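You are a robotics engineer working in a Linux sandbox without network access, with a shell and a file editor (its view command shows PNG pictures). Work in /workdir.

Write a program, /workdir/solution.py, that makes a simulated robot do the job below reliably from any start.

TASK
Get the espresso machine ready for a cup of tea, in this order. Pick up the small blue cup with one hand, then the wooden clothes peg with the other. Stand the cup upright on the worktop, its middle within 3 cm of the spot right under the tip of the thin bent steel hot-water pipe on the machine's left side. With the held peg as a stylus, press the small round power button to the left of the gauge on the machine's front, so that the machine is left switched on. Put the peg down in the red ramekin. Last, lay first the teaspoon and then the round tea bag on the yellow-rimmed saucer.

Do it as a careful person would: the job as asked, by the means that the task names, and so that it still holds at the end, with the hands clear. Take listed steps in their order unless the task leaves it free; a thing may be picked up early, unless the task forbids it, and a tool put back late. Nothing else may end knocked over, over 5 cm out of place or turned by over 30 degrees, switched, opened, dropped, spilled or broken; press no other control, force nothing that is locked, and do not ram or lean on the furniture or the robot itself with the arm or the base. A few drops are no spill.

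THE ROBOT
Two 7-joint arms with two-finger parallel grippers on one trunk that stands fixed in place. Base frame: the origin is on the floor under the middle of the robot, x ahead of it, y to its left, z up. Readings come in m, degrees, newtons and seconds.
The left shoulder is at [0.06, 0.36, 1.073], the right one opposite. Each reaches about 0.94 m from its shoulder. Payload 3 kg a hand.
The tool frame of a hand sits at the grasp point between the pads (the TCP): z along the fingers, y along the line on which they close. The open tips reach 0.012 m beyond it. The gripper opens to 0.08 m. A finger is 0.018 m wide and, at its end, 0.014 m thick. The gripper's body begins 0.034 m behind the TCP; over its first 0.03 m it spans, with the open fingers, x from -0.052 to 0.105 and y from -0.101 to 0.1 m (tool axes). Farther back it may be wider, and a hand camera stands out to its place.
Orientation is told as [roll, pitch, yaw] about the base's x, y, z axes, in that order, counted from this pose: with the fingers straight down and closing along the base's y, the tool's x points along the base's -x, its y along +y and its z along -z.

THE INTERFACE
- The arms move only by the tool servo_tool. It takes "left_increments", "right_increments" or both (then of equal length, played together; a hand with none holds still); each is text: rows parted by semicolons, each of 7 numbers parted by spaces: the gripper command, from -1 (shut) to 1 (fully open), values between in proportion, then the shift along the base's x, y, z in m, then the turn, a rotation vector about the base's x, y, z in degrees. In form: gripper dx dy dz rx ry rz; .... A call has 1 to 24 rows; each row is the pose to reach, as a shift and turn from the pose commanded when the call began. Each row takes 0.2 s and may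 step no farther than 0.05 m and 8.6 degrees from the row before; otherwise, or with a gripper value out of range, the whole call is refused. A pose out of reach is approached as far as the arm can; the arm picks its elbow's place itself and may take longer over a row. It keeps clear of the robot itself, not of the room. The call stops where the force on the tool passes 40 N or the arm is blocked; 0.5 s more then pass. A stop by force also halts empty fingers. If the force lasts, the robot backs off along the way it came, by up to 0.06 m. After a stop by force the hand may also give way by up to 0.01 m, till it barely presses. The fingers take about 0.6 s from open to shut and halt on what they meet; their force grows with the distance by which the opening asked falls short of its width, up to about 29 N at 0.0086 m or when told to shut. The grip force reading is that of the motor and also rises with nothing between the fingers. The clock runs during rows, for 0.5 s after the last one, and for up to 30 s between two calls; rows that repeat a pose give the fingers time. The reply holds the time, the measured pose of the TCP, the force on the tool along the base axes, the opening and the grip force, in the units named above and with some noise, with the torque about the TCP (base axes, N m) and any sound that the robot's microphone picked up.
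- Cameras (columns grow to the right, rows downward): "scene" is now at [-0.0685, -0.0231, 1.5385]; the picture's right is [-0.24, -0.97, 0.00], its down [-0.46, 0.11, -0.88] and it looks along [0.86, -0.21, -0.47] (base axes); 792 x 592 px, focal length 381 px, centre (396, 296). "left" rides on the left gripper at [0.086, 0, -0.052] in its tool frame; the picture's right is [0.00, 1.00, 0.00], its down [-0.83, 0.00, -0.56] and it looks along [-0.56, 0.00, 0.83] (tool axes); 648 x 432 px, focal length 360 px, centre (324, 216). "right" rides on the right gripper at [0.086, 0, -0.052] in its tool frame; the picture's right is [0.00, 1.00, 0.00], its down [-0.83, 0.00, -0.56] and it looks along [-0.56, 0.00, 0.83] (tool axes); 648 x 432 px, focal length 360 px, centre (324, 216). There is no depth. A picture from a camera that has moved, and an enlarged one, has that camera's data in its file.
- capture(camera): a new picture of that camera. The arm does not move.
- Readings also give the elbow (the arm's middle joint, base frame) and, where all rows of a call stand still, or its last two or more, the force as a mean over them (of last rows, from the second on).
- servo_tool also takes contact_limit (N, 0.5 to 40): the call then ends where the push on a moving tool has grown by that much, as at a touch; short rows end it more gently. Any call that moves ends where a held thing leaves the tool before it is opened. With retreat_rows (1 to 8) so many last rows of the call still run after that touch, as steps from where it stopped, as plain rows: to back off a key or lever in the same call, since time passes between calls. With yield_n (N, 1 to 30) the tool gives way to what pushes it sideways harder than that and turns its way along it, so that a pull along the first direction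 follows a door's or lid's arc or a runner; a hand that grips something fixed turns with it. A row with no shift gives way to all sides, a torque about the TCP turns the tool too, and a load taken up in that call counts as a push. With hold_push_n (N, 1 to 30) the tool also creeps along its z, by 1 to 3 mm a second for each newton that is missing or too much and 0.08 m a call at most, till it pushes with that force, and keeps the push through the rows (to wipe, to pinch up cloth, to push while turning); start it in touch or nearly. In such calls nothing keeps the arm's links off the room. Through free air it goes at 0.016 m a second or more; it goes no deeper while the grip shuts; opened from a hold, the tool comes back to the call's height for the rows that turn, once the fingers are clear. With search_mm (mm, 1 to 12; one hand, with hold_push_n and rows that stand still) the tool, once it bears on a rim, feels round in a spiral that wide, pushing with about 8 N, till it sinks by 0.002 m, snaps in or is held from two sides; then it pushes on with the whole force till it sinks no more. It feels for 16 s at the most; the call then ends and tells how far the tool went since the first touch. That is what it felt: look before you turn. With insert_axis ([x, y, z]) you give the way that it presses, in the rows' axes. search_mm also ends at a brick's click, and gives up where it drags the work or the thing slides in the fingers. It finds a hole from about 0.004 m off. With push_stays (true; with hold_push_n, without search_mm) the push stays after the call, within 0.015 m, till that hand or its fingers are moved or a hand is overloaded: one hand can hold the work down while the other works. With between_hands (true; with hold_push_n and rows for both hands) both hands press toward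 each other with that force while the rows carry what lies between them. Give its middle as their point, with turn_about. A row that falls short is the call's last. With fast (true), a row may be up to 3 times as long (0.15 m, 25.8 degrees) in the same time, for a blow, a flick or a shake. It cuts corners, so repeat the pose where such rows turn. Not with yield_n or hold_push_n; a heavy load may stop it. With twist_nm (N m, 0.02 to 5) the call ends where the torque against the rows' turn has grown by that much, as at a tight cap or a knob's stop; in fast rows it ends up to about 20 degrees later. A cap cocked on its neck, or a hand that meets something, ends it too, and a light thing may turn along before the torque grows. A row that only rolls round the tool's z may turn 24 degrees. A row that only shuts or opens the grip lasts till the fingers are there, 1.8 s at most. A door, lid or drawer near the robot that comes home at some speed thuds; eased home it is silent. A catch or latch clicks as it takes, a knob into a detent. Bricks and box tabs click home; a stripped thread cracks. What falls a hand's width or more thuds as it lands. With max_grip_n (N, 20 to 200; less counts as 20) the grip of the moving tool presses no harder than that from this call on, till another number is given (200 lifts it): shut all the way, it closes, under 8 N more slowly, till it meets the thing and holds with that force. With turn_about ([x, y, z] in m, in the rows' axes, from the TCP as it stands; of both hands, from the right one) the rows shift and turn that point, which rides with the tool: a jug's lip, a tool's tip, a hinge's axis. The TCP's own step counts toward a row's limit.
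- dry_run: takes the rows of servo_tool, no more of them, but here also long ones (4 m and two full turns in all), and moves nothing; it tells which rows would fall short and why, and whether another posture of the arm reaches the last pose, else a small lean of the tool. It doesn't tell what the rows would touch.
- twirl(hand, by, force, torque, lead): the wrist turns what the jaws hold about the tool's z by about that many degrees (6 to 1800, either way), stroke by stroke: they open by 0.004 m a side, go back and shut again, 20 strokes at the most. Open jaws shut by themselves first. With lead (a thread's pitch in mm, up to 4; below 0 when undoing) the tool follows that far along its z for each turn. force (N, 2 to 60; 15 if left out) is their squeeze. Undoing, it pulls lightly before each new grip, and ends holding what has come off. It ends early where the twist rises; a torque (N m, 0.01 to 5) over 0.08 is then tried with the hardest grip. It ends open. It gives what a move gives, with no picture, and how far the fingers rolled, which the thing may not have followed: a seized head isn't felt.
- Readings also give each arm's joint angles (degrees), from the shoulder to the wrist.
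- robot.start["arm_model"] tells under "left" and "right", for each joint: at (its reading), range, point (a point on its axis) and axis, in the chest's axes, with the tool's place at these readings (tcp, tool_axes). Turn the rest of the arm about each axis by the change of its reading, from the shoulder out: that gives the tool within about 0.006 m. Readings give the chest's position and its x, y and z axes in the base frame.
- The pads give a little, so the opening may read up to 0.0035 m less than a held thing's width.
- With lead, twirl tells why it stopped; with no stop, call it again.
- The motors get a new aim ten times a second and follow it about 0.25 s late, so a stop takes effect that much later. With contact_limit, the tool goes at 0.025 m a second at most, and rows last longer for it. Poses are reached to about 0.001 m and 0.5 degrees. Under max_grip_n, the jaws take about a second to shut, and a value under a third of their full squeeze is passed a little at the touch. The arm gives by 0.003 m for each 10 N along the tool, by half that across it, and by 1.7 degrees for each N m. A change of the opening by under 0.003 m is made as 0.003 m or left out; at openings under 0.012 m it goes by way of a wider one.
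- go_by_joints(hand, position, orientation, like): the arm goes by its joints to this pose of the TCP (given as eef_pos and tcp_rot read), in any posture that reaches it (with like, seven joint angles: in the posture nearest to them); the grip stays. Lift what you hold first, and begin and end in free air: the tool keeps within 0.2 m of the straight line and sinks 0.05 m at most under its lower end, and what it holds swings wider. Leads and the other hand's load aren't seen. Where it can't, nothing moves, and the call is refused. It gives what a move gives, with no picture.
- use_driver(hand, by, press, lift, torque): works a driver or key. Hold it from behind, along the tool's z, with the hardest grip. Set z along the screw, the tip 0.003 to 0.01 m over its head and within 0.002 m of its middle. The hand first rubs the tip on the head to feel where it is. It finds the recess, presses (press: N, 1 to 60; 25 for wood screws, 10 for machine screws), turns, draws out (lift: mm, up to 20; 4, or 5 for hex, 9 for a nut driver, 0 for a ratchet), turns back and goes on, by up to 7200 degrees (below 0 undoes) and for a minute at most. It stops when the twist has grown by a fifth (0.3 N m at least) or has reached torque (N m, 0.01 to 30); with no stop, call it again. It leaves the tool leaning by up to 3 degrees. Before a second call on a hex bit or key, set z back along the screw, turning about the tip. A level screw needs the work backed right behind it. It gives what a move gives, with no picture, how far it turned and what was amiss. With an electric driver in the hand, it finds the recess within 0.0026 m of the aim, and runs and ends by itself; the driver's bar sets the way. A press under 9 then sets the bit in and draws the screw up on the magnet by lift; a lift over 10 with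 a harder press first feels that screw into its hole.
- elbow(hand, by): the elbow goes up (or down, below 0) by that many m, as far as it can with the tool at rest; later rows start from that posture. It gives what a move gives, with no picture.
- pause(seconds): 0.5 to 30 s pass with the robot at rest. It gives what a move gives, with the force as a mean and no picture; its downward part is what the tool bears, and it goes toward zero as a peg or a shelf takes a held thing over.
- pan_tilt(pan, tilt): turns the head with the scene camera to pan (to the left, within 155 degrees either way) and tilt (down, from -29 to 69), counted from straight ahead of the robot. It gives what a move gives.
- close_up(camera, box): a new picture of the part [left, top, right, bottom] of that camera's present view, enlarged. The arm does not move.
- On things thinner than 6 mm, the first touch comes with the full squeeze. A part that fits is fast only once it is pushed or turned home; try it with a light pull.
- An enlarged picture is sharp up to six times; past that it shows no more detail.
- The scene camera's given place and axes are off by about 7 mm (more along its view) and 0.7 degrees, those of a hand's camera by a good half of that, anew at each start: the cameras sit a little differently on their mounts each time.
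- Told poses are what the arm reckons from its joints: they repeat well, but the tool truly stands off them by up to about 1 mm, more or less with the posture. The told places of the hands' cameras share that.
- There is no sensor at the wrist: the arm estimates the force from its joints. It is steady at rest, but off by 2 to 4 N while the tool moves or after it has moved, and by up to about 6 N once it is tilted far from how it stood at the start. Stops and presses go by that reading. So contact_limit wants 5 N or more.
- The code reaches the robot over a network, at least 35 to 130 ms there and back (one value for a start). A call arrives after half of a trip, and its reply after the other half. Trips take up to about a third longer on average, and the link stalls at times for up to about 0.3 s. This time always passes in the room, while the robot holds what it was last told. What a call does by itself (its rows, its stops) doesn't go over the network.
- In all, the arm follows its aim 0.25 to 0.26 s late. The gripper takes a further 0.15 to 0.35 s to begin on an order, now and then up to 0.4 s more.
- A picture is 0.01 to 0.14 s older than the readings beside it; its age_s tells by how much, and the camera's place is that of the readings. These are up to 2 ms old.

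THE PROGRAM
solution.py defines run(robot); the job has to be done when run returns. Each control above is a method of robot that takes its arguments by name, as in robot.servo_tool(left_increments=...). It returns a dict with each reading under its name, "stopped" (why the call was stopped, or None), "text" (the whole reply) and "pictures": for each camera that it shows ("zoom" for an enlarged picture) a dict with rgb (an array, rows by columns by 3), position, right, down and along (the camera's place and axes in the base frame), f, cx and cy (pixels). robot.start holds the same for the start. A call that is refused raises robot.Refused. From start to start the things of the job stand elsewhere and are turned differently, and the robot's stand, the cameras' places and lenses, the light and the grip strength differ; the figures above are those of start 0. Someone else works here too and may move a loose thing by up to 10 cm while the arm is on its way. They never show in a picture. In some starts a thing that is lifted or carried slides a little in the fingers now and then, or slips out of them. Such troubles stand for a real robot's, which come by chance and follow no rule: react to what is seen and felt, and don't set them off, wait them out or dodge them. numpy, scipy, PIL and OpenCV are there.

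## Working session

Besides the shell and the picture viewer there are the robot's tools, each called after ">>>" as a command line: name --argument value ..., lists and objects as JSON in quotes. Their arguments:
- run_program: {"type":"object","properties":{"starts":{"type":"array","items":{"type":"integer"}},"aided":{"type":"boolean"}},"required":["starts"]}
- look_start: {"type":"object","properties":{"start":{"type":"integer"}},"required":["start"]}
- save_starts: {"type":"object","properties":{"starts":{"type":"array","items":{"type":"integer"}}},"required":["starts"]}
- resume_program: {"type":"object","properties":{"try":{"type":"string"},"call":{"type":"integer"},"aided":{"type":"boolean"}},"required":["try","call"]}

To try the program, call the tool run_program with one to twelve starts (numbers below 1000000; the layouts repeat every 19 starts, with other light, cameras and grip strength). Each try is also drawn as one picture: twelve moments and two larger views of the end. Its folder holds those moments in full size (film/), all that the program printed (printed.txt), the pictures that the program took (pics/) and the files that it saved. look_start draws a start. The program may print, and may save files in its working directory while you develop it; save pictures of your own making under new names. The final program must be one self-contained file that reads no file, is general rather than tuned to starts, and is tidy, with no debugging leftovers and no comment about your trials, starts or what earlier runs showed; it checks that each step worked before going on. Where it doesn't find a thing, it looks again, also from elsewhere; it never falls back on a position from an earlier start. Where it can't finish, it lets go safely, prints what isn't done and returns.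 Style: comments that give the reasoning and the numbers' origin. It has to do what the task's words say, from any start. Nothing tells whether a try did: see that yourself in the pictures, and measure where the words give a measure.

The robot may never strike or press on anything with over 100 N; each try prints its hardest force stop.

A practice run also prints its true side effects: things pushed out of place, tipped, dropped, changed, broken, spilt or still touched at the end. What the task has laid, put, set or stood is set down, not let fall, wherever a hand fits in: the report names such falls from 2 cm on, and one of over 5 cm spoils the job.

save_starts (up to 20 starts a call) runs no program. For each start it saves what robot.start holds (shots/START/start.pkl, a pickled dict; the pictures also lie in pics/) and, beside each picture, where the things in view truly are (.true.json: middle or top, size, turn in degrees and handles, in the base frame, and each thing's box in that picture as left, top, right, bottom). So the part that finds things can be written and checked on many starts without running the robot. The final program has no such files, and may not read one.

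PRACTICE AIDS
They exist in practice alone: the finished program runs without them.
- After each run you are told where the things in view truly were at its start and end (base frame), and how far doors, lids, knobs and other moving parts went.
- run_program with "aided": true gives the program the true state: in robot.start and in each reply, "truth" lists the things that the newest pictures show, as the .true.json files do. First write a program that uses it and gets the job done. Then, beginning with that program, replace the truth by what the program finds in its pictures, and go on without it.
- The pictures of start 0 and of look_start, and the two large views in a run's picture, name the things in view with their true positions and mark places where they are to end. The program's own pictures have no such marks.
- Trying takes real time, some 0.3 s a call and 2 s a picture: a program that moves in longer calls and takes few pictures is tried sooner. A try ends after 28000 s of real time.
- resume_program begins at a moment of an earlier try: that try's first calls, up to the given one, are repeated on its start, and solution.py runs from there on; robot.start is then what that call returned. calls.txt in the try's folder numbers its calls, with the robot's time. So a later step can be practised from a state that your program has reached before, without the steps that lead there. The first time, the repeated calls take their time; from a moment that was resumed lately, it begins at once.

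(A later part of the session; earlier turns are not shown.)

```bash
cd /workdir; ls; ls src dev; wc -l src/*.py dev/*.py; cat src/p0_head.py src/p1_geometry.py src/p2_picture.py
```

```text
dev
pics
runs
shots
solution.py
src
start0
dev:
an1.py
an2.py
an3.py
base.py
build.sh
fake.py
feas.py
feas2.py
geo.py
kin.py
lib.py
m1.png
m2.png
m3.png
mont.py
snaps.py
stub.py
summ.py
t1.py
t2.py
t3.py
t4.py
t5.py
t6.py
t7.py
t8.py
t9.py

src:
p0_head.py
p1_geometry.py
p2_picture.py
p4_arm.py
p5_plan.py
p6_room.py
p7_job.py
   56 src/p0_head.py
  207 src/p1_geometry.py
   51 src/p2_picture.py
  104 src/p4_arm.py
  184 src/p5_plan.py
  216 src/p6_room.py
  281 src/p7_job.py
   34 dev/an1.py
   14 dev/an2.py
    8 dev/an3.py
   26 dev/base.py
   37 dev/fake.py
   41 dev/feas.py
   20 dev/feas2.py
   16 dev/geo.py
   29 dev/kin.py
   27 dev/lib.py
   11 dev/mont.py
   11 dev/snaps.py
   68 dev/stub.py
   11 dev/summ.py
   21 dev/t1.py
   12 dev/t2.py
   17 dev/t3.py
   15 dev/t4.py
   31 dev/t5.py
   17 dev/t6.py
   13 dev/t7.py
   28 dev/t8.py
    8 dev/t9.py
 1614 total
"""Get the espresso machine ready for a cup of tea.

The right hand takes the cup, the spoon and the tea bag, the left hand the peg. Everything is
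found with the hand cameras, and looked at again from close by just before it is touched. The
things stand at the end of the arms' reach, in a corner beside a tall cabinet, so every grasp,
view and way is searched for with a model of the arms and of what was seen.
"""
from collections import namedtuple

import cv2
import numpy as np
from scipy import ndimage, optimize
from scipy.sparse.csgraph import dijkstra
from scipy.spatial import cKDTree
from scipy.spatial.transform import Rotation

# Lengths are in m. The sizes of the things were measured in pictures of them.
WORKTOP = 0.92
WALL_UNITS = 1.62                     # underside of the cupboards over the worktop
CUP_RADIUS, CUP_HEIGHT, CUP_HANDLE = 0.029, 0.058, 0.064   # the handle's end, from the axis
RAMEKIN_RADIUS, RAMEKIN_HEIGHT = 0.042, 0.045
RAMEKIN_FLOOR, RAMEKIN_FLOOR_RADIUS = 0.006, 0.031
SAUCER_RADIUS, SAUCER_HEIGHT = 0.07, 0.019
PEG_HALF, PEG_RADIUS = 0.051, 0.0065
SPOON_HALF = 0.07
BAG_RADIUS = 0.022

# The machine's frame: the origin lies midway between the faces of its two buttons, x runs to the
# right along its front, y into it and z up.
PANEL_HEIGHT = WORKTOP + 0.283
BUTTON = np.array([-0.045, 0.0, 0.0])
LAMP = np.array([-0.045, 0.005, 0.02])
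PIPE_TIP = np.array([-0.135, 0.042, -0.16])
MACHINE_PARTS = {                     # boxes as x, y and z ranges
    "panel": [(-0.08, 0.08, 0.005, 0.25, -0.045, 0.045)],
    "machine": [(-0.077, 0.077, 0.003, 0.3, -0.3, -0.245),       # drip tray
                (-0.077, 0.077, 0.12, 0.3, -0.3, 0.0),           # column
                (-0.05, 0.05, 0.015, 0.12, -0.138, -0.04),       # brew group
                (-0.016, 0.03, -0.078, 0.02, -0.13, -0.066),     # its handle and lever
                (-0.107, -0.07, 0.065, 0.103, -0.018, 0.018),    # dial
                (-0.141, -0.129, 0.036, 0.048, -0.165, -0.093),  # pipe
                (-0.135, -0.07, 0.036, 0.05, -0.103, -0.043)],
}

# Tool frame: the hand camera's nominal place and axes, and the corners of the open fingers' pads.
CAMERA_AT = np.array([0.086, 0.0, -0.052])
CAMERA_AXES = np.array([[0.0, -0.827, -0.562], [1.0, 0.0, 0.0], [0.0, -0.562, 0.827]])
PAD_CORNERS = np.array([[0.009, -0.0495, -0.0042], [0.009, 0.0495, -0.0042]])
MOUNT_ERROR = np.array([0.0022, 0.0022, 0.005, 0.005, 0.005, 0.005])   # its usual size, m and rad
FULL_OPENING = 0.08


class Setback(Exception):
    """Something went wrong that another try may mend."""


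# ---------------------------------------------------------------- geometry

UP = np.array([0.0, 0.0, 1.0])
HOME = np.diag([-1.0, 1.0, -1.0])    # tool axes at roll = pitch = yaw = 0


def unit(v):
    return v / np.linalg.norm(v, axis=-1, keepdims=True)


def heading(angle):
    """Level unit vector(s) at this angle (rad) from the base's x."""
    angle = np.asarray(angle, float)
    return np.stack([np.cos(angle), np.sin(angle), 0 * angle], -1)


def bearing(v):
    return np.arctan2(v[..., 1], v[..., 0])


def wrap(angle):
    return (angle + np.pi) % (2 * np.pi) - np.pi


def turn(axis, angle):
    """Rotation matrices about unit axes; both may be stacks."""
    return Rotation.from_rotvec(np.asarray(axis, float) * np.asarray(angle)[..., None]).as_matrix()


def apply(R, v):
    return np.einsum("...ij,...j->...i", R, v)


def inverse(R):
    return np.swapaxes(R, -1, -2)


def tool_axes(z, y):
    """Tool orientation with the fingers along z that close as nearly along y as can be."""
    z, y = np.broadcast_arrays(unit(z), y)
    x = unit(np.cross(y, z))
    return np.stack([x, np.cross(z, x), z], -1)


def placed(pose, points):
    """Points given in a frame (origin, axes), or in a stack of frames, in the frame's parent."""
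    origin, axes = pose
    return origin[..., None, :] + points @ inverse(axes)


def compose(outer, inner):
    return outer[0] + apply(outer[1], inner[0]), outer[1] @ inner[1]


def undo(pose):
    return -apply(inverse(pose[1]), pose[0]), inverse(pose[1])


def level_pose(place, yaw):
    return np.asarray(place, float), turn(UP, yaw)


def between(start, end, step=0.025):
    """Poses along the straight way from start to end (stacks alike), the last one included."""
    spin = Rotation.from_matrix(end[1] @ inverse(start[1])).as_rotvec()
    length = max(np.linalg.norm(end[0] - start[0], axis=-1).max(), 0.2 * np.linalg.norm(spin, axis=-1).max())
    count = int(length / step) + 1
    return [(start[0] + (end[0] - start[0]) * k / count, turn(spin, k / count) @ start[1])
            for k in range(1, count + 1)]


def balls(*rows):
    """Spheres as rows of x, y, z, radius, from (centre, radius) pairs."""
    return np.array([[*centre, radius] for centre, radius in rows], float).reshape(-1, 4)


def block(centre, half, yaw=0.0, round_by=0.0):
    """An upright box, widened all round by round_by; with no width it is a cylinder."""
    return [*centre, *half, yaw, round_by]


def post(place, radius, top):
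    return block([place[0], place[1], top - 0.5], [0, 0, 0.5], 0.0, radius)


def distance(blocks, points):
    """Distance of each point to the nearest block, below 0 inside."""
    x, y, z = np.moveaxis(points.astype(np.float32), -1, 0)
    nearest = np.full(x.shape, 9.0, np.float32)
    for cx, cy, cz, hx, hy, hz, yaw, round_by in np.asarray(blocks, np.float32).reshape(-1, 8):
        c, s = np.cos(yaw), np.sin(yaw)
        u = np.abs(c * (x - cx) + s * (y - cy)) - hx
        v = np.abs(c * (y - cy) - s * (x - cx)) - hy
        nearest = np.minimum(nearest, corner(corner(u, v) - round_by, np.abs(z - cz) - hz))
    return nearest


def corner(a, b):
    """Signed distance to the quadrant a, b <= 0."""
    return np.sqrt(np.maximum(a, 0) ** 2 + np.maximum(b, 0) ** 2) + np.minimum(np.maximum(a, b), 0)


class Chain:
    """Kinematics and outline of one arm, from the robot's own arm model. Works on stacks of postures."""

    def __init__(self, start, side):
        model = start["arm_model"][side]
        chest = np.array(start["chest position"])
        self.rest = np.radians(model["at"])
        # Narrower than the joints' ranges: the elbow stays up, is stretched at 27 degrees, and the
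        # hand doesn't fold back on the arm.
        low, high = np.array(model["range"]).T
        self.low = np.radians(np.maximum(low, [-120, -88, -360, 27, -360, -360, -360]))
        self.high = np.radians(np.minimum(high, [120, 88, 360, 156, 360, 160, 360]))
        self.points = np.array(model["point"]) + chest
        self.axes = unit(np.array(model["axis"]))
        self.tcp = np.array(model["tcp"]) + chest
        self.tool = Rotation.from_matrix(np.array(model["tool_axes"]).T).as_matrix()
        self.shoulder = self.points[0]
        self.mirror = 1.0 if side == "right" else -1.0
        self.cross = np.array([np.cross(np.eye(3), axis) for axis in self.axes])
        self.shells = self._shells()

    def _shells(self):
        """Spheres round each link, measured in pictures of the arm. The links' spheres are
        0.01 m too large, because the arm settles a few degrees off a planned posture."""
        shoulder, elbow, wrist, flange = self.points[[0, 3, 4, 6]]
        _, _, upper, hinge, fore, inward, z = self.axes * self.mirror
        offset = flange - 0.107 * z - wrist
        links = {
            2: balls(*[(shoulder + upper * d, 0.075) for d in (0.08, 0.16, 0.24)],
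                     *[(elbow + hinge * d, 0.075) for d in (-0.05, 0.05)]),
            4: balls(*[(wrist - fore * back + inward * out, r) for back, out, r in (
                (0.31, 0, 0.072), (0.25, 0, 0.07), (0.2, 0.025, 0.066), (0.15, 0.065, 0.053),
                (0.1, 0.085, 0.05), (0.05, 0.088, 0.054), (0, 0.08, 0.066))]),
            5: balls((wrist + inward * 0.01, 0.067), (wrist + offset / 2, 0.06),
                     *[(wrist + offset + z * d, 0.058) for d in (-0.04, 0.0, 0.04)]),
        }
        hand = balls(
            *[((x, y, -0.045), 0.013) for x in (-0.01, 0.01) for y in np.linspace(-0.09, 0.09, 8)],
            *[((0, y, z), 0.026) for z in (-0.063, -0.093) for y in np.linspace(-0.08, 0.08, 5)],
            ((-0.04, 0, -0.055), 0.02), ((-0.04, 0, -0.072), 0.02),             # box on the back
            ((0.09, 0, -0.066), 0.024), ((0.055, 0, -0.085), 0.014),            # camera and stalk
            ((0, 0, -0.135), 0.05), ((0, 0.07 * self.mirror, -0.118), 0.022),   # flange and cable
            ((-0.046, -0.046 * self.mirror, -0.133), 0.035))                    # guiding grip
        hand[:, :3] = self.tcp + hand[:, :3] @ self.tool.T
        return {**links, 6: hand}

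    def frames(self, q):
        """How each link has turned and shifted from the rest posture."""
        R, t, frames = np.eye(3), np.zeros(3), []
        for j in range(7):
            a, K = (q[..., j] - self.rest[j])[..., None, None], self.cross[j]
            T = np.eye(3) + np.sin(a) * K + (1 - np.cos(a)) * (K @ K)
            t = t + apply(R, self.points[j] - T @ self.points[j])
            R = R @ T
            frames.append((R, t))
        return frames

    def pose(self, q):
        R, t = self.frames(q)[-1]
        return R @ self.tcp + t, R @ self.tool

    def solve(self, p, R, q, rounds):
        """Least joint motion from q toward the poses, as the robot's own servo picks it.
        Returns the postures and their miss in m, with 1 rad counted as 0.3 m."""
        for done in range(rounds + 1):
            frames = self.frames(q)
            at = frames[-1][0] @ self.tcp + frames[-1][1]
            rest = Rotation.from_matrix(R @ inverse(frames[-1][0] @ self.tool)).as_rotvec()
            miss = np.concatenate([p - at, 0.3 * rest], -1)
            if done == rounds:
                return q, np.linalg.norm(miss, axis=-1)
            axes = np.stack([T @ a for (T, _), a in zip(frames, self.axes)], 1)
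            arms = at[:, None] - np.stack([T @ c + t for (T, t), c in zip(frames, self.points)], 1)
            Jt = np.concatenate([np.cross(axes, arms), 0.3 * axes], -1)
            step = (Jt @ np.linalg.solve(inverse(Jt) @ Jt + 2e-5 * np.eye(6), miss[..., None]))[..., 0]
            step /= np.maximum(1, np.abs(step).max(-1, keepdims=True) / 0.4)
            q = np.clip(q + step, self.low, self.high)

    def freedom(self, q):
        """Angle left to the nearest joint limit."""
        return np.minimum(q - self.low, self.high - q).min(-1)

    def outline(self, q, extra):
        """Centres and radii of the arm's spheres; the extra ones (tool frame) come last."""
        frames = self.frames(q)
        parts = [(j, shell[:, :3]) for j, shell in self.shells.items()]
        parts.append((6, self.tcp + extra[..., :3] @ self.tool.T))
        centres = [c @ inverse(frames[j][0]) + frames[j][1][:, None] for j, c in parts]
        radii = [s[:, 3] for s in (*self.shells.values(), extra.reshape(-1, *extra.shape[-2:])[0])]
        return np.concatenate(centres, 1), np.concatenate(radii)

    def guesses(self, p, rng):
        """Random postures, elbow up, that point the arm toward the places p."""
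        n = len(p)
        q = rng.uniform(self.low, self.high, (n, 7))
        q[:, 1:4] = rng.uniform([-0.5, -1.6, 0.8], [0.8, 1.6, 2.0], (n, 3))
        q[:, 0] = self.mirror * bearing(p - self.shoulder) - 0.6 * q[:, 2]
        q[:, 5] = rng.uniform(0, 1.6, n)
        return q


def fingers(opening):
    """Spheres round the fingers in the tool frame; the two at the tips come last."""
    return balls(*[((0, side * (opening / 2 + out), z), r)
                   for out, z, r in ((0.017, -0.022, 0.012), (0.007, 0.002, 0.0115)) for side in (-1, 1)])
# ---------------------------------------------------------------- pictures

class Picture:
    """A picture with its camera, corrected by the mount error (shift and turn in camera axes)."""

    def __init__(self, shot, mount=np.zeros(6)):
        told = np.stack([shot["right"], shot["down"], shot["along"]], -1)
        self.position = np.asarray(shot["position"]) + told @ mount[:3]
        self.axes = told @ Rotation.from_rotvec(mount[3:]).as_matrix()
        self.f, self.middle = shot["f"], np.array([shot["cx"], shot["cy"]])
        self.rgb = np.asarray(shot["rgb"], np.float32)
        self.size = np.array(self.rgb.shape[1::-1])

    def project(self, points):
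        local = (points - self.position) @ self.axes
        return self.middle + self.f * local[..., :2] / np.maximum(local[..., 2:], 1e-3)

    def ray(self, pixel):
        flat = (np.asarray(pixel, float) - self.middle) / self.f
        return unit(np.concatenate([flat, np.ones_like(flat[..., :1])], -1) @ self.axes.T)


def pad_corners(picture, p, R):
    """Where each open finger's dark pad juts into the light finger: a wedge that shows against any
    background. Returns the two pixels and how well they match."""
    grey = np.log(picture.rgb.mean(2) + 8)
    y, x = np.mgrid[-14:15, -14:15]
    maps = []
    for side, guess in zip((1, -1), picture.project(p + PAD_CORNERS @ R.T)):
        wedge = np.clip(0.85 * side * x - 0.52 * np.abs(y) + 0.5, 0, 1).astype(np.float32)
        match = np.pad(cv2.matchTemplate(grey, -wedge, cv2.TM_CCOEFF_NORMED), 14)
        match[:, np.abs(np.arange(match.shape[1]) - guess[0]) > 80] = 0
        match[np.abs(np.arange(match.shape[0]) - guess[1]) > 55] = 0
        maps.append(match)
    # The camera hardly rolls on its mount, so both corners lie within a few rows of each other.
    row = sum(ndimage.maximum_filter1d(m.max(1), 9) for m in maps).argmax()
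    pixels, quality = [], 1.0
    for match in maps:
        band = match[row - 5:row + 6]
        i, j = np.unravel_index(band.argmax(), band.shape)
        pixels.append([j + 0.5, row - 5 + i + 0.5])
        quality = min(quality, band[i, j])
    return np.array(pixels), quality


def mount_error(shot, points, pixels, scale):
    """The likeliest mount error that puts known points at their pixels, given its usual size."""

    def miss(error):
        return np.r_[(Picture(shot, error * scale).project(points) - pixels).ravel(), error]
    return optimize.least_squares(miss, np.zeros(6)).x * scale
```

```bash
cd /workdir; cat src/p4_arm.py src/p5_plan.py
```

```text
# ---------------------------------------------------------------- the arms

# Spheres round each thing that is carried, in its own frame: x runs toward the cup's handle, the
# peg's head and the spoon's bowl; the origin is on the peg's axis and under the other things.
SHAPES = {
    "cup": balls(*[((*0.016 * heading(a)[:2], z), 0.015) for a in np.arange(6) * np.pi / 3 for z in (0.015, 0.043)],
                 ((0.04, 0, 0.033), 0.014), ((CUP_HANDLE - 0.011, 0, 0.035), 0.012)),
    "peg": balls(*[((x, 0, 0), 0.008) for x in np.linspace(-0.044, 0.044, 8)]),
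    "spoon": balls(*[((x, 0, 0.007), 0.007) for x in np.linspace(-0.064, 0.064, 9)],
                   ((0.047, 0.008, 0.007), 0.007), ((0.047, -0.008, 0.007), 0.007)),
    "tea bag": balls(*[((*0.011 * heading(a)[:2], 0.008), 0.008) for a in np.arange(6) * np.pi / 3]),
}


UNDERSIDE = {"cup": 0.0, "peg": PEG_RADIUS, "spoon": 0.0, "tea bag": 0.0}      # below the origin
# The openings that tell that a thing is between the shut fingers.
HELD = {"cup": (0.045, 0.064), "peg": (0.005, 0.018), "spoon": (0.0015, 0.016), "tea bag": (0.0012, 0.03)}


def loaded(opening, name, hold):
    """Spheres round the fingers and round a thing that has the pose hold in the tool frame."""
    shape = SHAPES[name]
    centres = placed(hold, shape[:, :3])
    load = np.concatenate([centres, np.broadcast_to(shape[:, 3:], (*centres.shape[:-1], 1))], -1)
    own = fingers(opening)
    return np.concatenate([np.broadcast_to(own, (*load.shape[:-2], *own.shape)), load], -2)


class Rig:
    """The robot and its newest readings."""

    def __init__(self, robot):
        self.robot, self.readings = robot, robot.start

    def call(self, control, **arguments):
        try:
            reply = getattr(self.robot, control)(**arguments)
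        except self.robot.Refused as refusal:
            raise Setback(f"{control} was refused: {refusal}") from refusal
        if "left_eef_pos" in reply:
            self.readings = reply
        return reply


class Arm:
    """One arm: its moves, its gripper and what that holds."""

    def __init__(self, rig, side):
        self.rig, self.side = rig, side
        self.chain = Chain(rig.readings, side)
        self.mount = np.zeros(6)
        self.asked = FULL_OPENING
        self.load = self.hold = None

    @property
    def q(self):
        return np.radians(self.rig.readings[self.side + "_joint angles"])

    @property
    def opening(self):
        return self.rig.readings[self.side + "_opening"]

    @property
    def pose(self):
        readings = self.rig.readings
        axes = Rotation.from_euler("xyz", readings[self.side + "_tcp_rot"], degrees=True).as_matrix()
        return np.array(readings[self.side + "_eef_pos"]), axes @ HOME

    def holds(self):
        low, high = HELD[self.load]
        return low < self.opening < high

    def extra(self):
        """Spheres round the fingers and their load, in the tool frame."""
        return loaded(self.opening, self.load, self.hold) if self.load else fingers(self.opening)

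    def spheres(self, q=None):
        return self.chain.outline(np.atleast_2d(self.q if q is None else q), self.extra())

    def servo(self, steps, **options):
        """Plays rows of (shift, turn in degrees); returns why they were stopped, or None."""
        grip = 2 * self.asked / FULL_OPENING - 1
        rows = "; ".join(" ".join(f"{v:.5f}" for v in (grip, *step)) for step in steps)
        return self.rig.call("servo_tool", **{self.side + "_increments": rows}, **options)["stopped"]

    def line(self, pose, step=0.025, **options):
        """Goes straight to a pose by at most step in each row of 0.2 s."""
        p, R = self.pose
        whole = np.r_[pose[0] - p, Rotation.from_matrix(pose[1] @ R.T).as_rotvec(degrees=True)]
        count = min(24, int(max(np.linalg.norm(whole[:3]) / step, np.linalg.norm(whole[3:]) / 5)) + 1)
        return self.servo(np.arange(1, count + 1)[:, None] / count * whole, **options)

    def hop(self, q):
        """Goes to a posture along a straight line in the joint angles."""
        p, R = self.chain.pose(q)
        angles = Rotation.from_matrix(R @ HOME).as_euler("xyz", degrees=True)
        return self.rig.call("go_by_joints", hand=self.side, position=p.tolist(), orientation=angles.tolist(),
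                             like=np.degrees(q).tolist())["stopped"]

    def grip(self, opening):
        """Sets the opening and waits: the fingers begin up to 0.75 s late and take up to 0.6 s."""
        if abs(opening - self.asked) > 0.001:
            self.asked = opening
            self.servo(np.zeros((4, 6)))
# ---------------------------------------------------------------- planning

# A straight-line motion, told backward: the pose at which the work is done, then the poses on the
# way out. extra: spheres in the tool frame. The last `free` of them may touch the obstacles named
# in `near`; the rest of the arm may come close to those.
Leg = namedtuple("Leg", "poses extra near free opening hold", defaults=((), 0, None, None))
Plan = namedtuple("Plan", "poses postures leg choice")

LEVERS = np.array([0.7, 0.7, 0.45, 0.55, 0.25, 0.25, 0.13])   # m that the arm sweeps per rad of a joint
LEAST_GAP = 0.003                                              # poses are reached to about 1 mm


class Space:
    """What one arm has to keep clear of: named lists of blocks, and the other arm's spheres."""

    def __init__(self, chain, blocks, spheres=None):
        self.chain, self.blocks, self.spheres = chain, blocks, spheres

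    def gap(self, q, extra, near=(), free=0):
        """The least distance to anything, for each posture."""
        centres, radii = self.chain.outline(q, extra)
        hard = [b for name, blocks in self.blocks.items() if name not in near for b in blocks]
        gap = (distance(hard, centres) - radii).min(1)
        if near:
            # The places of these are known best, so a gap to them counts double.
            soft, kept = [b for name in near for b in self.blocks.get(name, [])], len(radii) - free
            gap = np.minimum(gap, 2 * (distance(soft, centres[:, :kept]) - radii[:kept]).min(1))
        if self.spheres is not None:
            gap = np.minimum(gap, self.gap_to_other(centres, radii))
        own = np.linalg.norm(centres[:, -1] - self.chain.shoulder, axis=-1) - 0.25
        return np.minimum(gap, own)

    def gap_to_other(self, centres, radii):
        """The arms keep 0.015 m more apart, or the robot's own guard would bend their way."""
        others, sizes = self.spheres[0].reshape(-1, 3), np.resize(self.spheres[1], self.spheres[0].shape[:2]).ravel()
        gaps = np.full(centres.shape[:2], 9.0)
        for size in np.unique(np.ceil(sizes / 0.015)):
            group = np.ceil(sizes / 0.015) == size
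            found = cKDTree(others[group]).query(centres, distance_upper_bound=0.22)[0]
            gaps = np.minimum(gaps, found - sizes[group].max())
        return (gaps - radii).min(1) - 0.015

    def follow(self, q, leg):
        """Follows a leg from the postures q at its first pose. Returns the postures at its poses,
        and on the whole way the least gap, the least joint freedom and the greatest miss."""
        postures, gap, freedom, miss = [q], self.gap(q, *leg[1:4]), self.chain.freedom(q), 0
        for start, end in zip(leg.poses, leg.poses[1:]):
            for pose in between(start, end):
                q, off = self.chain.solve(*pose, q, 3)
                gap = np.minimum(gap, self.gap(q, *leg[1:4]))
                freedom, miss = np.minimum(freedom, self.chain.freedom(q)), np.maximum(miss, off)
            postures.append(q)
        return np.stack(postures, 1), gap, freedom, miss


def subset(leg, rows):
    """The chosen candidates of a leg."""
    extra = leg.extra[rows] if leg.extra.ndim == 3 else leg.extra
    hold = leg.hold and (leg.hold[0][rows], leg.hold[1][rows])
    return leg._replace(poses=[(p[rows], R[rows]) for p, R in leg.poses], extra=extra, hold=hold)


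def dislike(margin, scale):
    """1 at no margin, fading over scale; below that it grows steadily."""
    return np.exp(-np.maximum(margin, 0) / scale) + np.maximum(-margin, 0) / scale


def search(space, now, propose, bounds, rng, least=LEAST_GAP, crowd=1500):
    """Evolves a crowd of choices and postures toward the roomiest, cheapest motion.
    bounds has a list of ranges for each leg, and propose(*choices) gives a (leg, cost) for each.
    The first leg is to be done now, from the posture now; the others only have to be possible
    afterward. Returns a Plan, or None."""
    chain, (low, high) = space.chain, np.concatenate(bounds).T
    owner = np.repeat(range(len(bounds)), [len(b) for b in bounds])
    choice, seeds, best = rng.uniform(low, high, (crowd, len(low))), None, None
    spreads = [0.2, 0.12, 0.08, 0.05, 0.03, 0.02]
    for generation in range(16):
        offers = propose(*choice.T)
        if seeds is None:
            seeds = np.array([chain.guesses(leg.poses[0][0], rng) for leg, _ in offers])
            seeds[0, ::5] = now
        burdens, good = np.zeros((len(offers), len(choice))), np.ones(len(choice), bool)
        for k, (leg, cost) in enumerate(offers):
            seeds[k], off = chain.solve(*leg.poses[0], seeds[k], 16)
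            rows = np.flatnonzero(off < 0.002)
            burdens[k], fits = 12 + 100 * off, np.zeros(len(choice), bool)
            if len(rows):
                postures, gap, freedom, miss = space.follow(seeds[k, rows], subset(leg, rows))
                miss = np.maximum(miss, off[rows])
                fits[rows] = (gap > least) & (freedom > np.radians(2)) & (miss < 0.0007)
                burdens[k, rows] = (2 * dislike(gap - least, 0.008) + dislike(freedom, np.radians(6))
                                    + 300 * miss + ~fits[rows])
                if k == 0:
                    burdens[0, rows] += 0.2 * np.linalg.norm((postures[:, -1] - now) * LEVERS, axis=1)
                    ways = dict(zip(rows, postures))
            # Until something fits, what fits counts for more than what is liked.
            burdens[k] += cost * (1 if best or generation < 4 else 0.2)
            good &= fits
        total = burdens.sum(0)
        if good.any():
            i = np.flatnonzero(good)[total[good].argmin()]
            leg = subset(offers[0][0], i)
            best = Plan(leg.poses, ways[i], leg, choice[i].copy())
        spread = spreads.pop(0) if best else 0.2 * 0.5 ** (generation % 3)
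        if not spreads:
            break
        # The best 40 stay. Their children vary them, take a leg over from another that does that
        # leg well, or draw a choice or a posture anew.
        parents = np.resize(np.argsort(total - 100 * good)[:40], crowd // 3)
        child = (np.arange(len(parents)) >= 40)[:, None]
        donors = np.array([np.where(child[:, 0] & (rng.random(len(parents)) < 0.3),
                                    rng.choice(np.argsort(burden)[:60], len(parents)), parents) for burden in burdens])
        shape = (len(parents), len(low))
        choice = choice[donors[owner].T, np.arange(len(low))]
        choice = np.clip(choice + child * spread * (high - low) * rng.normal(size=shape) / 2, low, high)
        choice = np.where(child & (rng.random(shape) < spread / 2), rng.uniform(low, high, shape), choice)
        seeds = np.array([np.where(child & (rng.random((len(parents), 1)) < spread),
                                   chain.guesses(leg.poses[0][0][rows], rng),
                                   q[rows] + child * 2 * spread * rng.normal(size=(len(parents), 7)))
                          for q, rows, (leg, _) in zip(seeds, donors, offers)])
    return best


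def route(space, start, goal, extra, risk, rng):
    """The cheapest way from start to goal through a web of random postures, which grows till there
    is one. risk(q) prices carrying the load there. Returns the postures after start, or None."""
    chain = space.chain
    least = min(0.01, *(space.gap(np.array([start, goal]), extra) - 0.002))

    def price(a, b, step):
        length = np.linalg.norm((b - a) * LEVERS, axis=1)
        counts = (length / step).astype(int) + 2
        way = np.repeat(np.arange(len(a)), counts)
        q = a[way] + np.concatenate([np.linspace(0, 1, n) for n in counts])[:, None] * (b - a)[way]
        gap = space.gap(q, extra)
        toll = np.where(gap < least, np.inf, 1 + 25 * dislike(gap, 0.01) + risk(q))
        return np.bincount(way, toll) * (length + 0.01) / counts + 0.15, gap.min()

    nodes = np.array([start, goal])
    direct, gap = price(nodes[:1], nodes[1:], 0.008)
    if gap > 0.03 and not risk(nodes).any():
        return [goal]
    costs = np.full((800, 800), np.inf)
    costs[0, 1] = direct[0]
    for reach in (1, 1.5, 1, 2.5, 1.5, 2.5, 1, 2.5):
        # New postures lie about the straight way, its ends and the web, mostly higher and farther back.
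        new = np.r_[np.linspace(start, goal, 120), nodes[rng.integers(2, size=60)], rng.choice(nodes, 120)]
        p, R = chain.pose(new)
        size = reach * rng.random((300, 1))
        p = p + size * rng.normal([-0.05, 0, 0.04], 0.06, (300, 3))
        R = turn(size * rng.normal(0, 0.2, (300, 3)), 1.0) @ R
        new = rng.permutation(chain.solve(p, R, new + size * rng.normal(0, 0.2, (300, 7)), 5)[0])
        new = new[(space.gap(new, extra) > 0.012) & (chain.freedom(new) > np.radians(5))][:70]
        if len(new) > 5:
            nodes = np.r_[nodes, new]
            near = cKDTree(nodes * LEVERS).query(new * LEVERS, 6)[1]
            links = {tuple(sorted((i, j))) for i, *others in near for j in (0, 1, *others)}
            i, j = np.array(sorted(links)).T
            costs[i, j] = price(nodes[i], nodes[j], 0.03)[0]
        while True:
            # The links were tried coarsely; those of the best way are tried again finely.
            length, before = dijkstra(costs[:len(nodes), :len(nodes)], False, 0, True)
            if np.isinf(length[1]):
                break
            way = [1]
            while way[0]:
                way.insert(0, before[way[0]])
            i, j = np.sort([way[:-1], way[1:]], 0)
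            costs[i, j] = price(nodes[i], nodes[j], 0.008)[0]
            if np.isfinite(costs[i, j]).all():
                return list(nodes[way[1:]])
    return None


def hops(chain, start, goal):
    """Cuts a way into hops that go_by_joints takes as they are: it wants the tool within 0.2 m of
    the straight line and at most 0.05 m under its lower end. Half of that is used here."""
    p = chain.pose(start + np.linspace(0, 1, 9)[:, None] * (goal - start))[0]
    stray = np.linalg.norm(p - np.linspace(p[0], p[-1], 9), axis=1).max()
    sag = min(p[0, 2], p[-1, 2]) - p[:, 2].min()
    if stray < 0.08 and sag < 0.025 and np.abs(goal - start).max() < np.radians(100):
        return [goal]
    middle = (start + goal) / 2
    return hops(chain, start, middle) + hops(chain, middle, goal)
```

```bash
cd /workdir; cat src/p6_room.py
```

```text
# ---------------------------------------------------------------- the room and the motions in it

class Room:
    """What is known of the room: the worktop's edges, the machine's pose and the loose things'."""

    def __init__(self, front, wall, hob):
        self.front, self.wall, self.hob = front, wall, hob
        self.machine = None
        self.things = {}

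    def blocks(self):
        known = {
            "worktop": [block([self.front + 1, 0, WORKTOP - 0.5], [1, 2, 0.5])],
            "fittings": [
                block([self.front + 1, self.wall + 1, 1], [1, 1, 2]),              # tall cabinet
                block([self.front + 1.27, 0, WALL_UNITS + 0.5], [1, 2, 0.5]),
                block([self.front + 1.05, self.hob - 1, WORKTOP], [1, 1, 0.008]),  # hob
                block([self.front + 1.1, self.hob - 1.015, WORKTOP], [1, 1, 0.053]),   # its grates
                block([self.front + 1.42, 0, WORKTOP], [1, 2, 0.26]),              # kettle, at the back
                post([-0.08, 0], 0.15, 1.65)],                                     # the robot's trunk
        }
        if self.machine is None:
            known["machine"] = [block([self.front + 1.22, 0, WORKTOP], [1, 2, 0.35])]
        else:
            yaw = bearing(self.machine[1][:, 0])
            for name, parts in MACHINE_PARTS.items():
                known[name] = [block(placed(self.machine, (low + high)[None] / 2)[0], (high - low) / 2, yaw)
                               for low, high in np.array(parts).reshape(-1, 3, 2).transpose(0, 2, 1)]
        for name, pose in self.things.items():
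            known[name] = outline_of(name, pose)
        return known

    def risk(self, places):
        """How much harm a fall from these places would do: more from high up, and near the edges."""
        inside = np.minimum(places[..., 0] - self.front, places[..., 1] - self.hob)
        return (places[..., 2] - WORKTOP) / 0.05 + 6 * dislike(inside - 0.03, 0.04)

    @property
    def spot(self):
        """The place on the worktop under the pipe's tip."""
        return np.r_[placed(self.machine, PIPE_TIP[None])[0, :2], WORKTOP]


def outline_of(name, pose):
    """Blocks round a loose thing."""
    place, yaw = pose[0], bearing(pose[1][:, 0])
    if name == "ramekin":
        return [post(place, RAMEKIN_RADIUS, WORKTOP + RAMEKIN_HEIGHT)]
    if name == "saucer":
        return [post(place, SAUCER_RADIUS, WORKTOP + SAUCER_HEIGHT)]
    if name == "tea bag":
        return [post(place, BAG_RADIUS, place[2] + 0.012)]
    if name == "cup":
        return [post(place, CUP_RADIUS, WORKTOP + CUP_HEIGHT),
                block(place + heading(yaw) * CUP_HANDLE / 2, [CUP_HANDLE / 2, 0.006, CUP_HEIGHT], yaw)]
    shape = SHAPES[name]
    centres = shape[:, :3] @ pose[1].T @ turn(UP, yaw)
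    low, high = (centres - shape[:, 3:]).min(0), (centres + shape[:, 3:]).max(0)
    return [block(place + turn(UP, yaw) @ (low + high) / 2, (high - low) / 2, yaw)]


def choices(*bounds):
    """Marks a motion with the ranges of its free choices. A motion takes the room, the hold (the
    thing's pose in the tool frame) where there is one, and arrays of choices; it gives a leg and a cost."""
    def mark(motion):
        motion.bounds = list(bounds)
        return motion
    return mark


ANY_WAY, EITHER = (-np.pi, np.pi), (-1, 1)


def column(values):
    return np.asarray(values)[..., None]


def sign(values):
    return np.where(values < 0, -1.0, 1.0)


def shifted(pose, *shifts):
    """The pose, and the poses reached from it by one shift after another."""
    poses = [pose]
    for shift in shifts:
        poses.append((poses[-1][0] + shift, pose[1]))
    return poses


def leaning(azimuth, tilt, lean, flip):
    """Tool axes: the fingers tilt from straight down toward the azimuth and close across it, and
    the hand leans to one side. flip puts the camera before or behind the fingers."""
    ahead = heading(azimuth)
    z = ahead * column(np.sin(tilt)) - UP * column(np.cos(tilt))
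    return turn(ahead, lean) @ tool_axes(z, np.cross(UP, ahead) * column(sign(flip)))


def pinch(room, name, along, skew, R, opening):
    """The leg to a flat thing, and the hold that it gives. The fingers take it so far along its x,
    their lowest corner 0.0015 m over what it lies on. Where they close askew, it turns to fit them."""
    place, axes = room.things[name]
    point = place + column(along) * axes[:, 0]
    p = point - 0.007 * R[:, :, 2]
    p[:, 2] = place[2] - UNDERSIDE[name] + 0.0015 + np.abs(R[:, 2]) @ [0.009, opening / 2 + 0.014, 0.012]
    turned = turn(UP, skew) @ axes
    hold = compose(undo((p, R)), (point - column(along) * turned[:, :, 0], turned))
    poses = shifted((p, R), 0.025 * UP, -0.055 * R[:, :, 2])
    return Leg(poses, loaded(opening, name, hold), ("worktop", name), len(SHAPES[name]) + 2, opening, hold)


@choices((-1.5, 1.5), (0, 1), (0.042, 0.052), EITHER, (0, 1))
def grip_cup(room, azimuth, slant, height, flip, steep):
    """Across the cup's body, with the handle well clear of the fingers. Under the pipe only two
    ranges of tilt keep the camera off both pipe and worktop: one with it below, one with it on top."""
    place, axes = room.things["cup"]
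    R = leaning(azimuth, np.where(flip < 0, 1.02 + 0.28 * slant, 0.72 + 0.16 * slant), 0 * slant, flip)
    way = unit(column(steep) * UP - column(1 - steep) * R[:, :, 2])
    pose = place + column(height) * UP - 0.005 * R[:, :, 2], R
    leg = Leg(shifted(pose, 0.08 * way), fingers(FULL_OPENING), ("worktop", "cup"), 0, FULL_OPENING,
              compose(undo(pose), (place, axes)))
    return leg, 20 * (height - 0.042) + 2 * np.maximum(np.abs(R[:, :, 1] @ axes[:, 0]) - 0.65, 0)


@choices(EITHER, (0.014, 0.032), (-0.2, 0.7), (-0.08, 0.08), (-0.45, 0.45), EITHER)
def grip_peg(room, end, offset, tilt, lean, skew, flip):
    """Near one end, so that the other stands out as the stylus; the round head is the better one.
    The less the fingers tilt, the longer is the line along which they hold."""
    azimuth = bearing(room.things["peg"][1][:, 0]) + np.pi * (end < 0) + skew
    leg = pinch(room, "peg", -offset * sign(end), skew, leaning(azimuth, tilt, lean, flip), 0.034)
    return leg, 0.2 * (end < 0) + tilt ** 2 + 6 * np.abs(lean) + 2.5 * np.abs(skew)


@choices((-0.002, 0.008), (-0.7, 0.7), (-0.24, 0.24), (-0.3, 0.3), EITHER)
def grip_spoon(room, along, tilt, lean, skew, flip):
    """Near the neck, where the spoon balances and its handle arches 0.01 m over the worktop."""
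    R = leaning(bearing(room.things["spoon"][1][:, 0]) + skew, tilt, lean, flip)
    return pinch(room, "spoon", along, skew, R, 0.024), tilt ** 2 + 2 * np.abs(lean) + 2 * np.abs(skew)


@choices(ANY_WAY, (-0.5, 0.5))
def grip_bag(room, azimuth, tilt):
    """Across its middle: it folds between the fingers and springs back later."""
    none = 0 * tilt
    return pinch(room, "tea bag", none, none, leaning(azimuth, tilt, none, none), 0.06), 2 * tilt ** 2


def setting(name, hold, goal, opening, near, *shifts):
    """The leg that brings a held thing to the pose goal, with room for the fingers to open."""
    poses = shifted(compose(goal, undo(hold)), *shifts)
    return Leg(poses, loaded(opening, name, hold), near, len(SHAPES[name]) + 2, opening)


@choices((-0.3, 1.4), (0, 0.008), (0.1, 1.2))
def stand_cup(room, hold, azimuth, short, slope):
    """With its handle, the cup's middle lies 0.02 m off its axis; halfway between the two goes on
    the spot. The cup may stay a little short of it where the hand needs the room."""
    axes = turn(UP, azimuth - bearing(hold[1][..., 2, :]))
    place = room.spot - 0.01 * axes[:, :, 0] - column(short) * heading(azimuth)
    way = UP * column(np.sin(slope)) - heading(azimuth) * column(np.cos(slope))
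    return setting("cup", hold, (place, axes), FULL_OPENING, ("worktop",), 0.015 * UP, 0.065 * way), 60 * short


def stylus(hold):
    """+1 where the peg's head is the end that stands out of the fingers, -1 where its fork is."""
    return sign(np.einsum("...i,...i", hold[0], hold[1][..., 0]))


def pointing(hold, tip, way, roll):
    """The pose of a held peg whose free end lies at tip and points along way."""
    x = way * column(stylus(hold))
    return tip - PEG_HALF * way, turn(x, roll) @ tool_axes(x, UP)[..., [2, 0, 1]]


@choices((-0.5, 0.5), (-0.5, 0.5), ANY_WAY)
def press_button(room, hold, aside, down, roll):
    """The tip goes along the button's axis, from 0.03 m before it to 0.004 m past its face. The
    peg points as nearly that way as can be, lest it swivel in the fingers."""
    across, inward, _ = room.machine[1].T
    way = unit(inward + column(aside) * across - column(down) * UP)
    goal = pointing(hold, placed(room.machine, BUTTON[None])[0] + 0.004 * inward, way, roll)
    leg = setting("peg", hold, goal, 2 * PEG_RADIUS, ("panel",), -0.034 * inward)
    return leg._replace(free=len(SHAPES["peg"])), 5 * (aside ** 2 + down ** 2)


@choices(ANY_WAY, (0.6, 1.0), ANY_WAY)
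def stow_peg(room, hold, azimuth, slope, roll):
    """The peg is longer than the ramekin is wide, so it goes in aslant, its free end just over the
    far side of the floor. Let go, it sinks on the rim: by 0.017 m from the steepest slope."""
    way = heading(azimuth) * column(np.cos(slope)) - UP * column(np.sin(slope))
    tip = room.things["ramekin"][0] + (RAMEKIN_FLOOR_RADIUS - 0.009) * heading(azimuth) + (RAMEKIN_FLOOR + 0.006) * UP
    leg = setting("peg", hold, pointing(hold, tip, way, roll), 0.03, ("ramekin",), 0.055 * UP - 0.015 * heading(azimuth))
    return leg._replace(free=len(SHAPES["peg"])), 2 * (slope - 0.6)


@choices(ANY_WAY, EITHER)
def lay_spoon(room, hold, yaw, side):
    """To one side of the saucer, which leaves the other to the tea bag, with the bowl well inside.
    The handle stands out over the rim, and had better not point at the tea bag."""
    axes = turn(UP, yaw)
    place = room.things["saucer"][0] + 0.018 * column(sign(side)) * axes[:, :, 1] - 0.01 * axes[:, :, 0] + 0.016 * UP
    bag = room.things.get("tea bag")
    cost = 0 if bag is None else 2 * dislike(np.linalg.norm(place - SPOON_HALF * axes[:, :, 0] - bag[0], axis=1) - 0.03, 0.03)
    return setting("spoon", hold, (place, axes), 0.022, ("saucer", "worktop"), 0.07 * UP), cost


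@choices(ANY_WAY, ANY_WAY, (0, 0.03))
def lay_bag(room, hold, yaw, azimuth, off):
    """As near the saucer's middle as the spoon allows; the opened fingers stay off its slope."""
    middle = room.things["saucer"][0]
    leg = setting("tea bag", hold, (middle + column(off) * heading(azimuth) + 0.009 * UP, turn(UP, yaw)), 0.03,
                  ("saucer", "worktop"), 0.07 * UP)
    tips = placed(leg.poses[0], np.array([[0, -0.029, 0.012], [0, 0.029, 0.012]]))
    return leg, 60 * np.linalg.norm((tips - middle)[..., :2], axis=-1).max(1)


GRIPS = {"cup": grip_cup, "peg": grip_peg, "spoon": grip_spoon, "tea bag": grip_bag}
```

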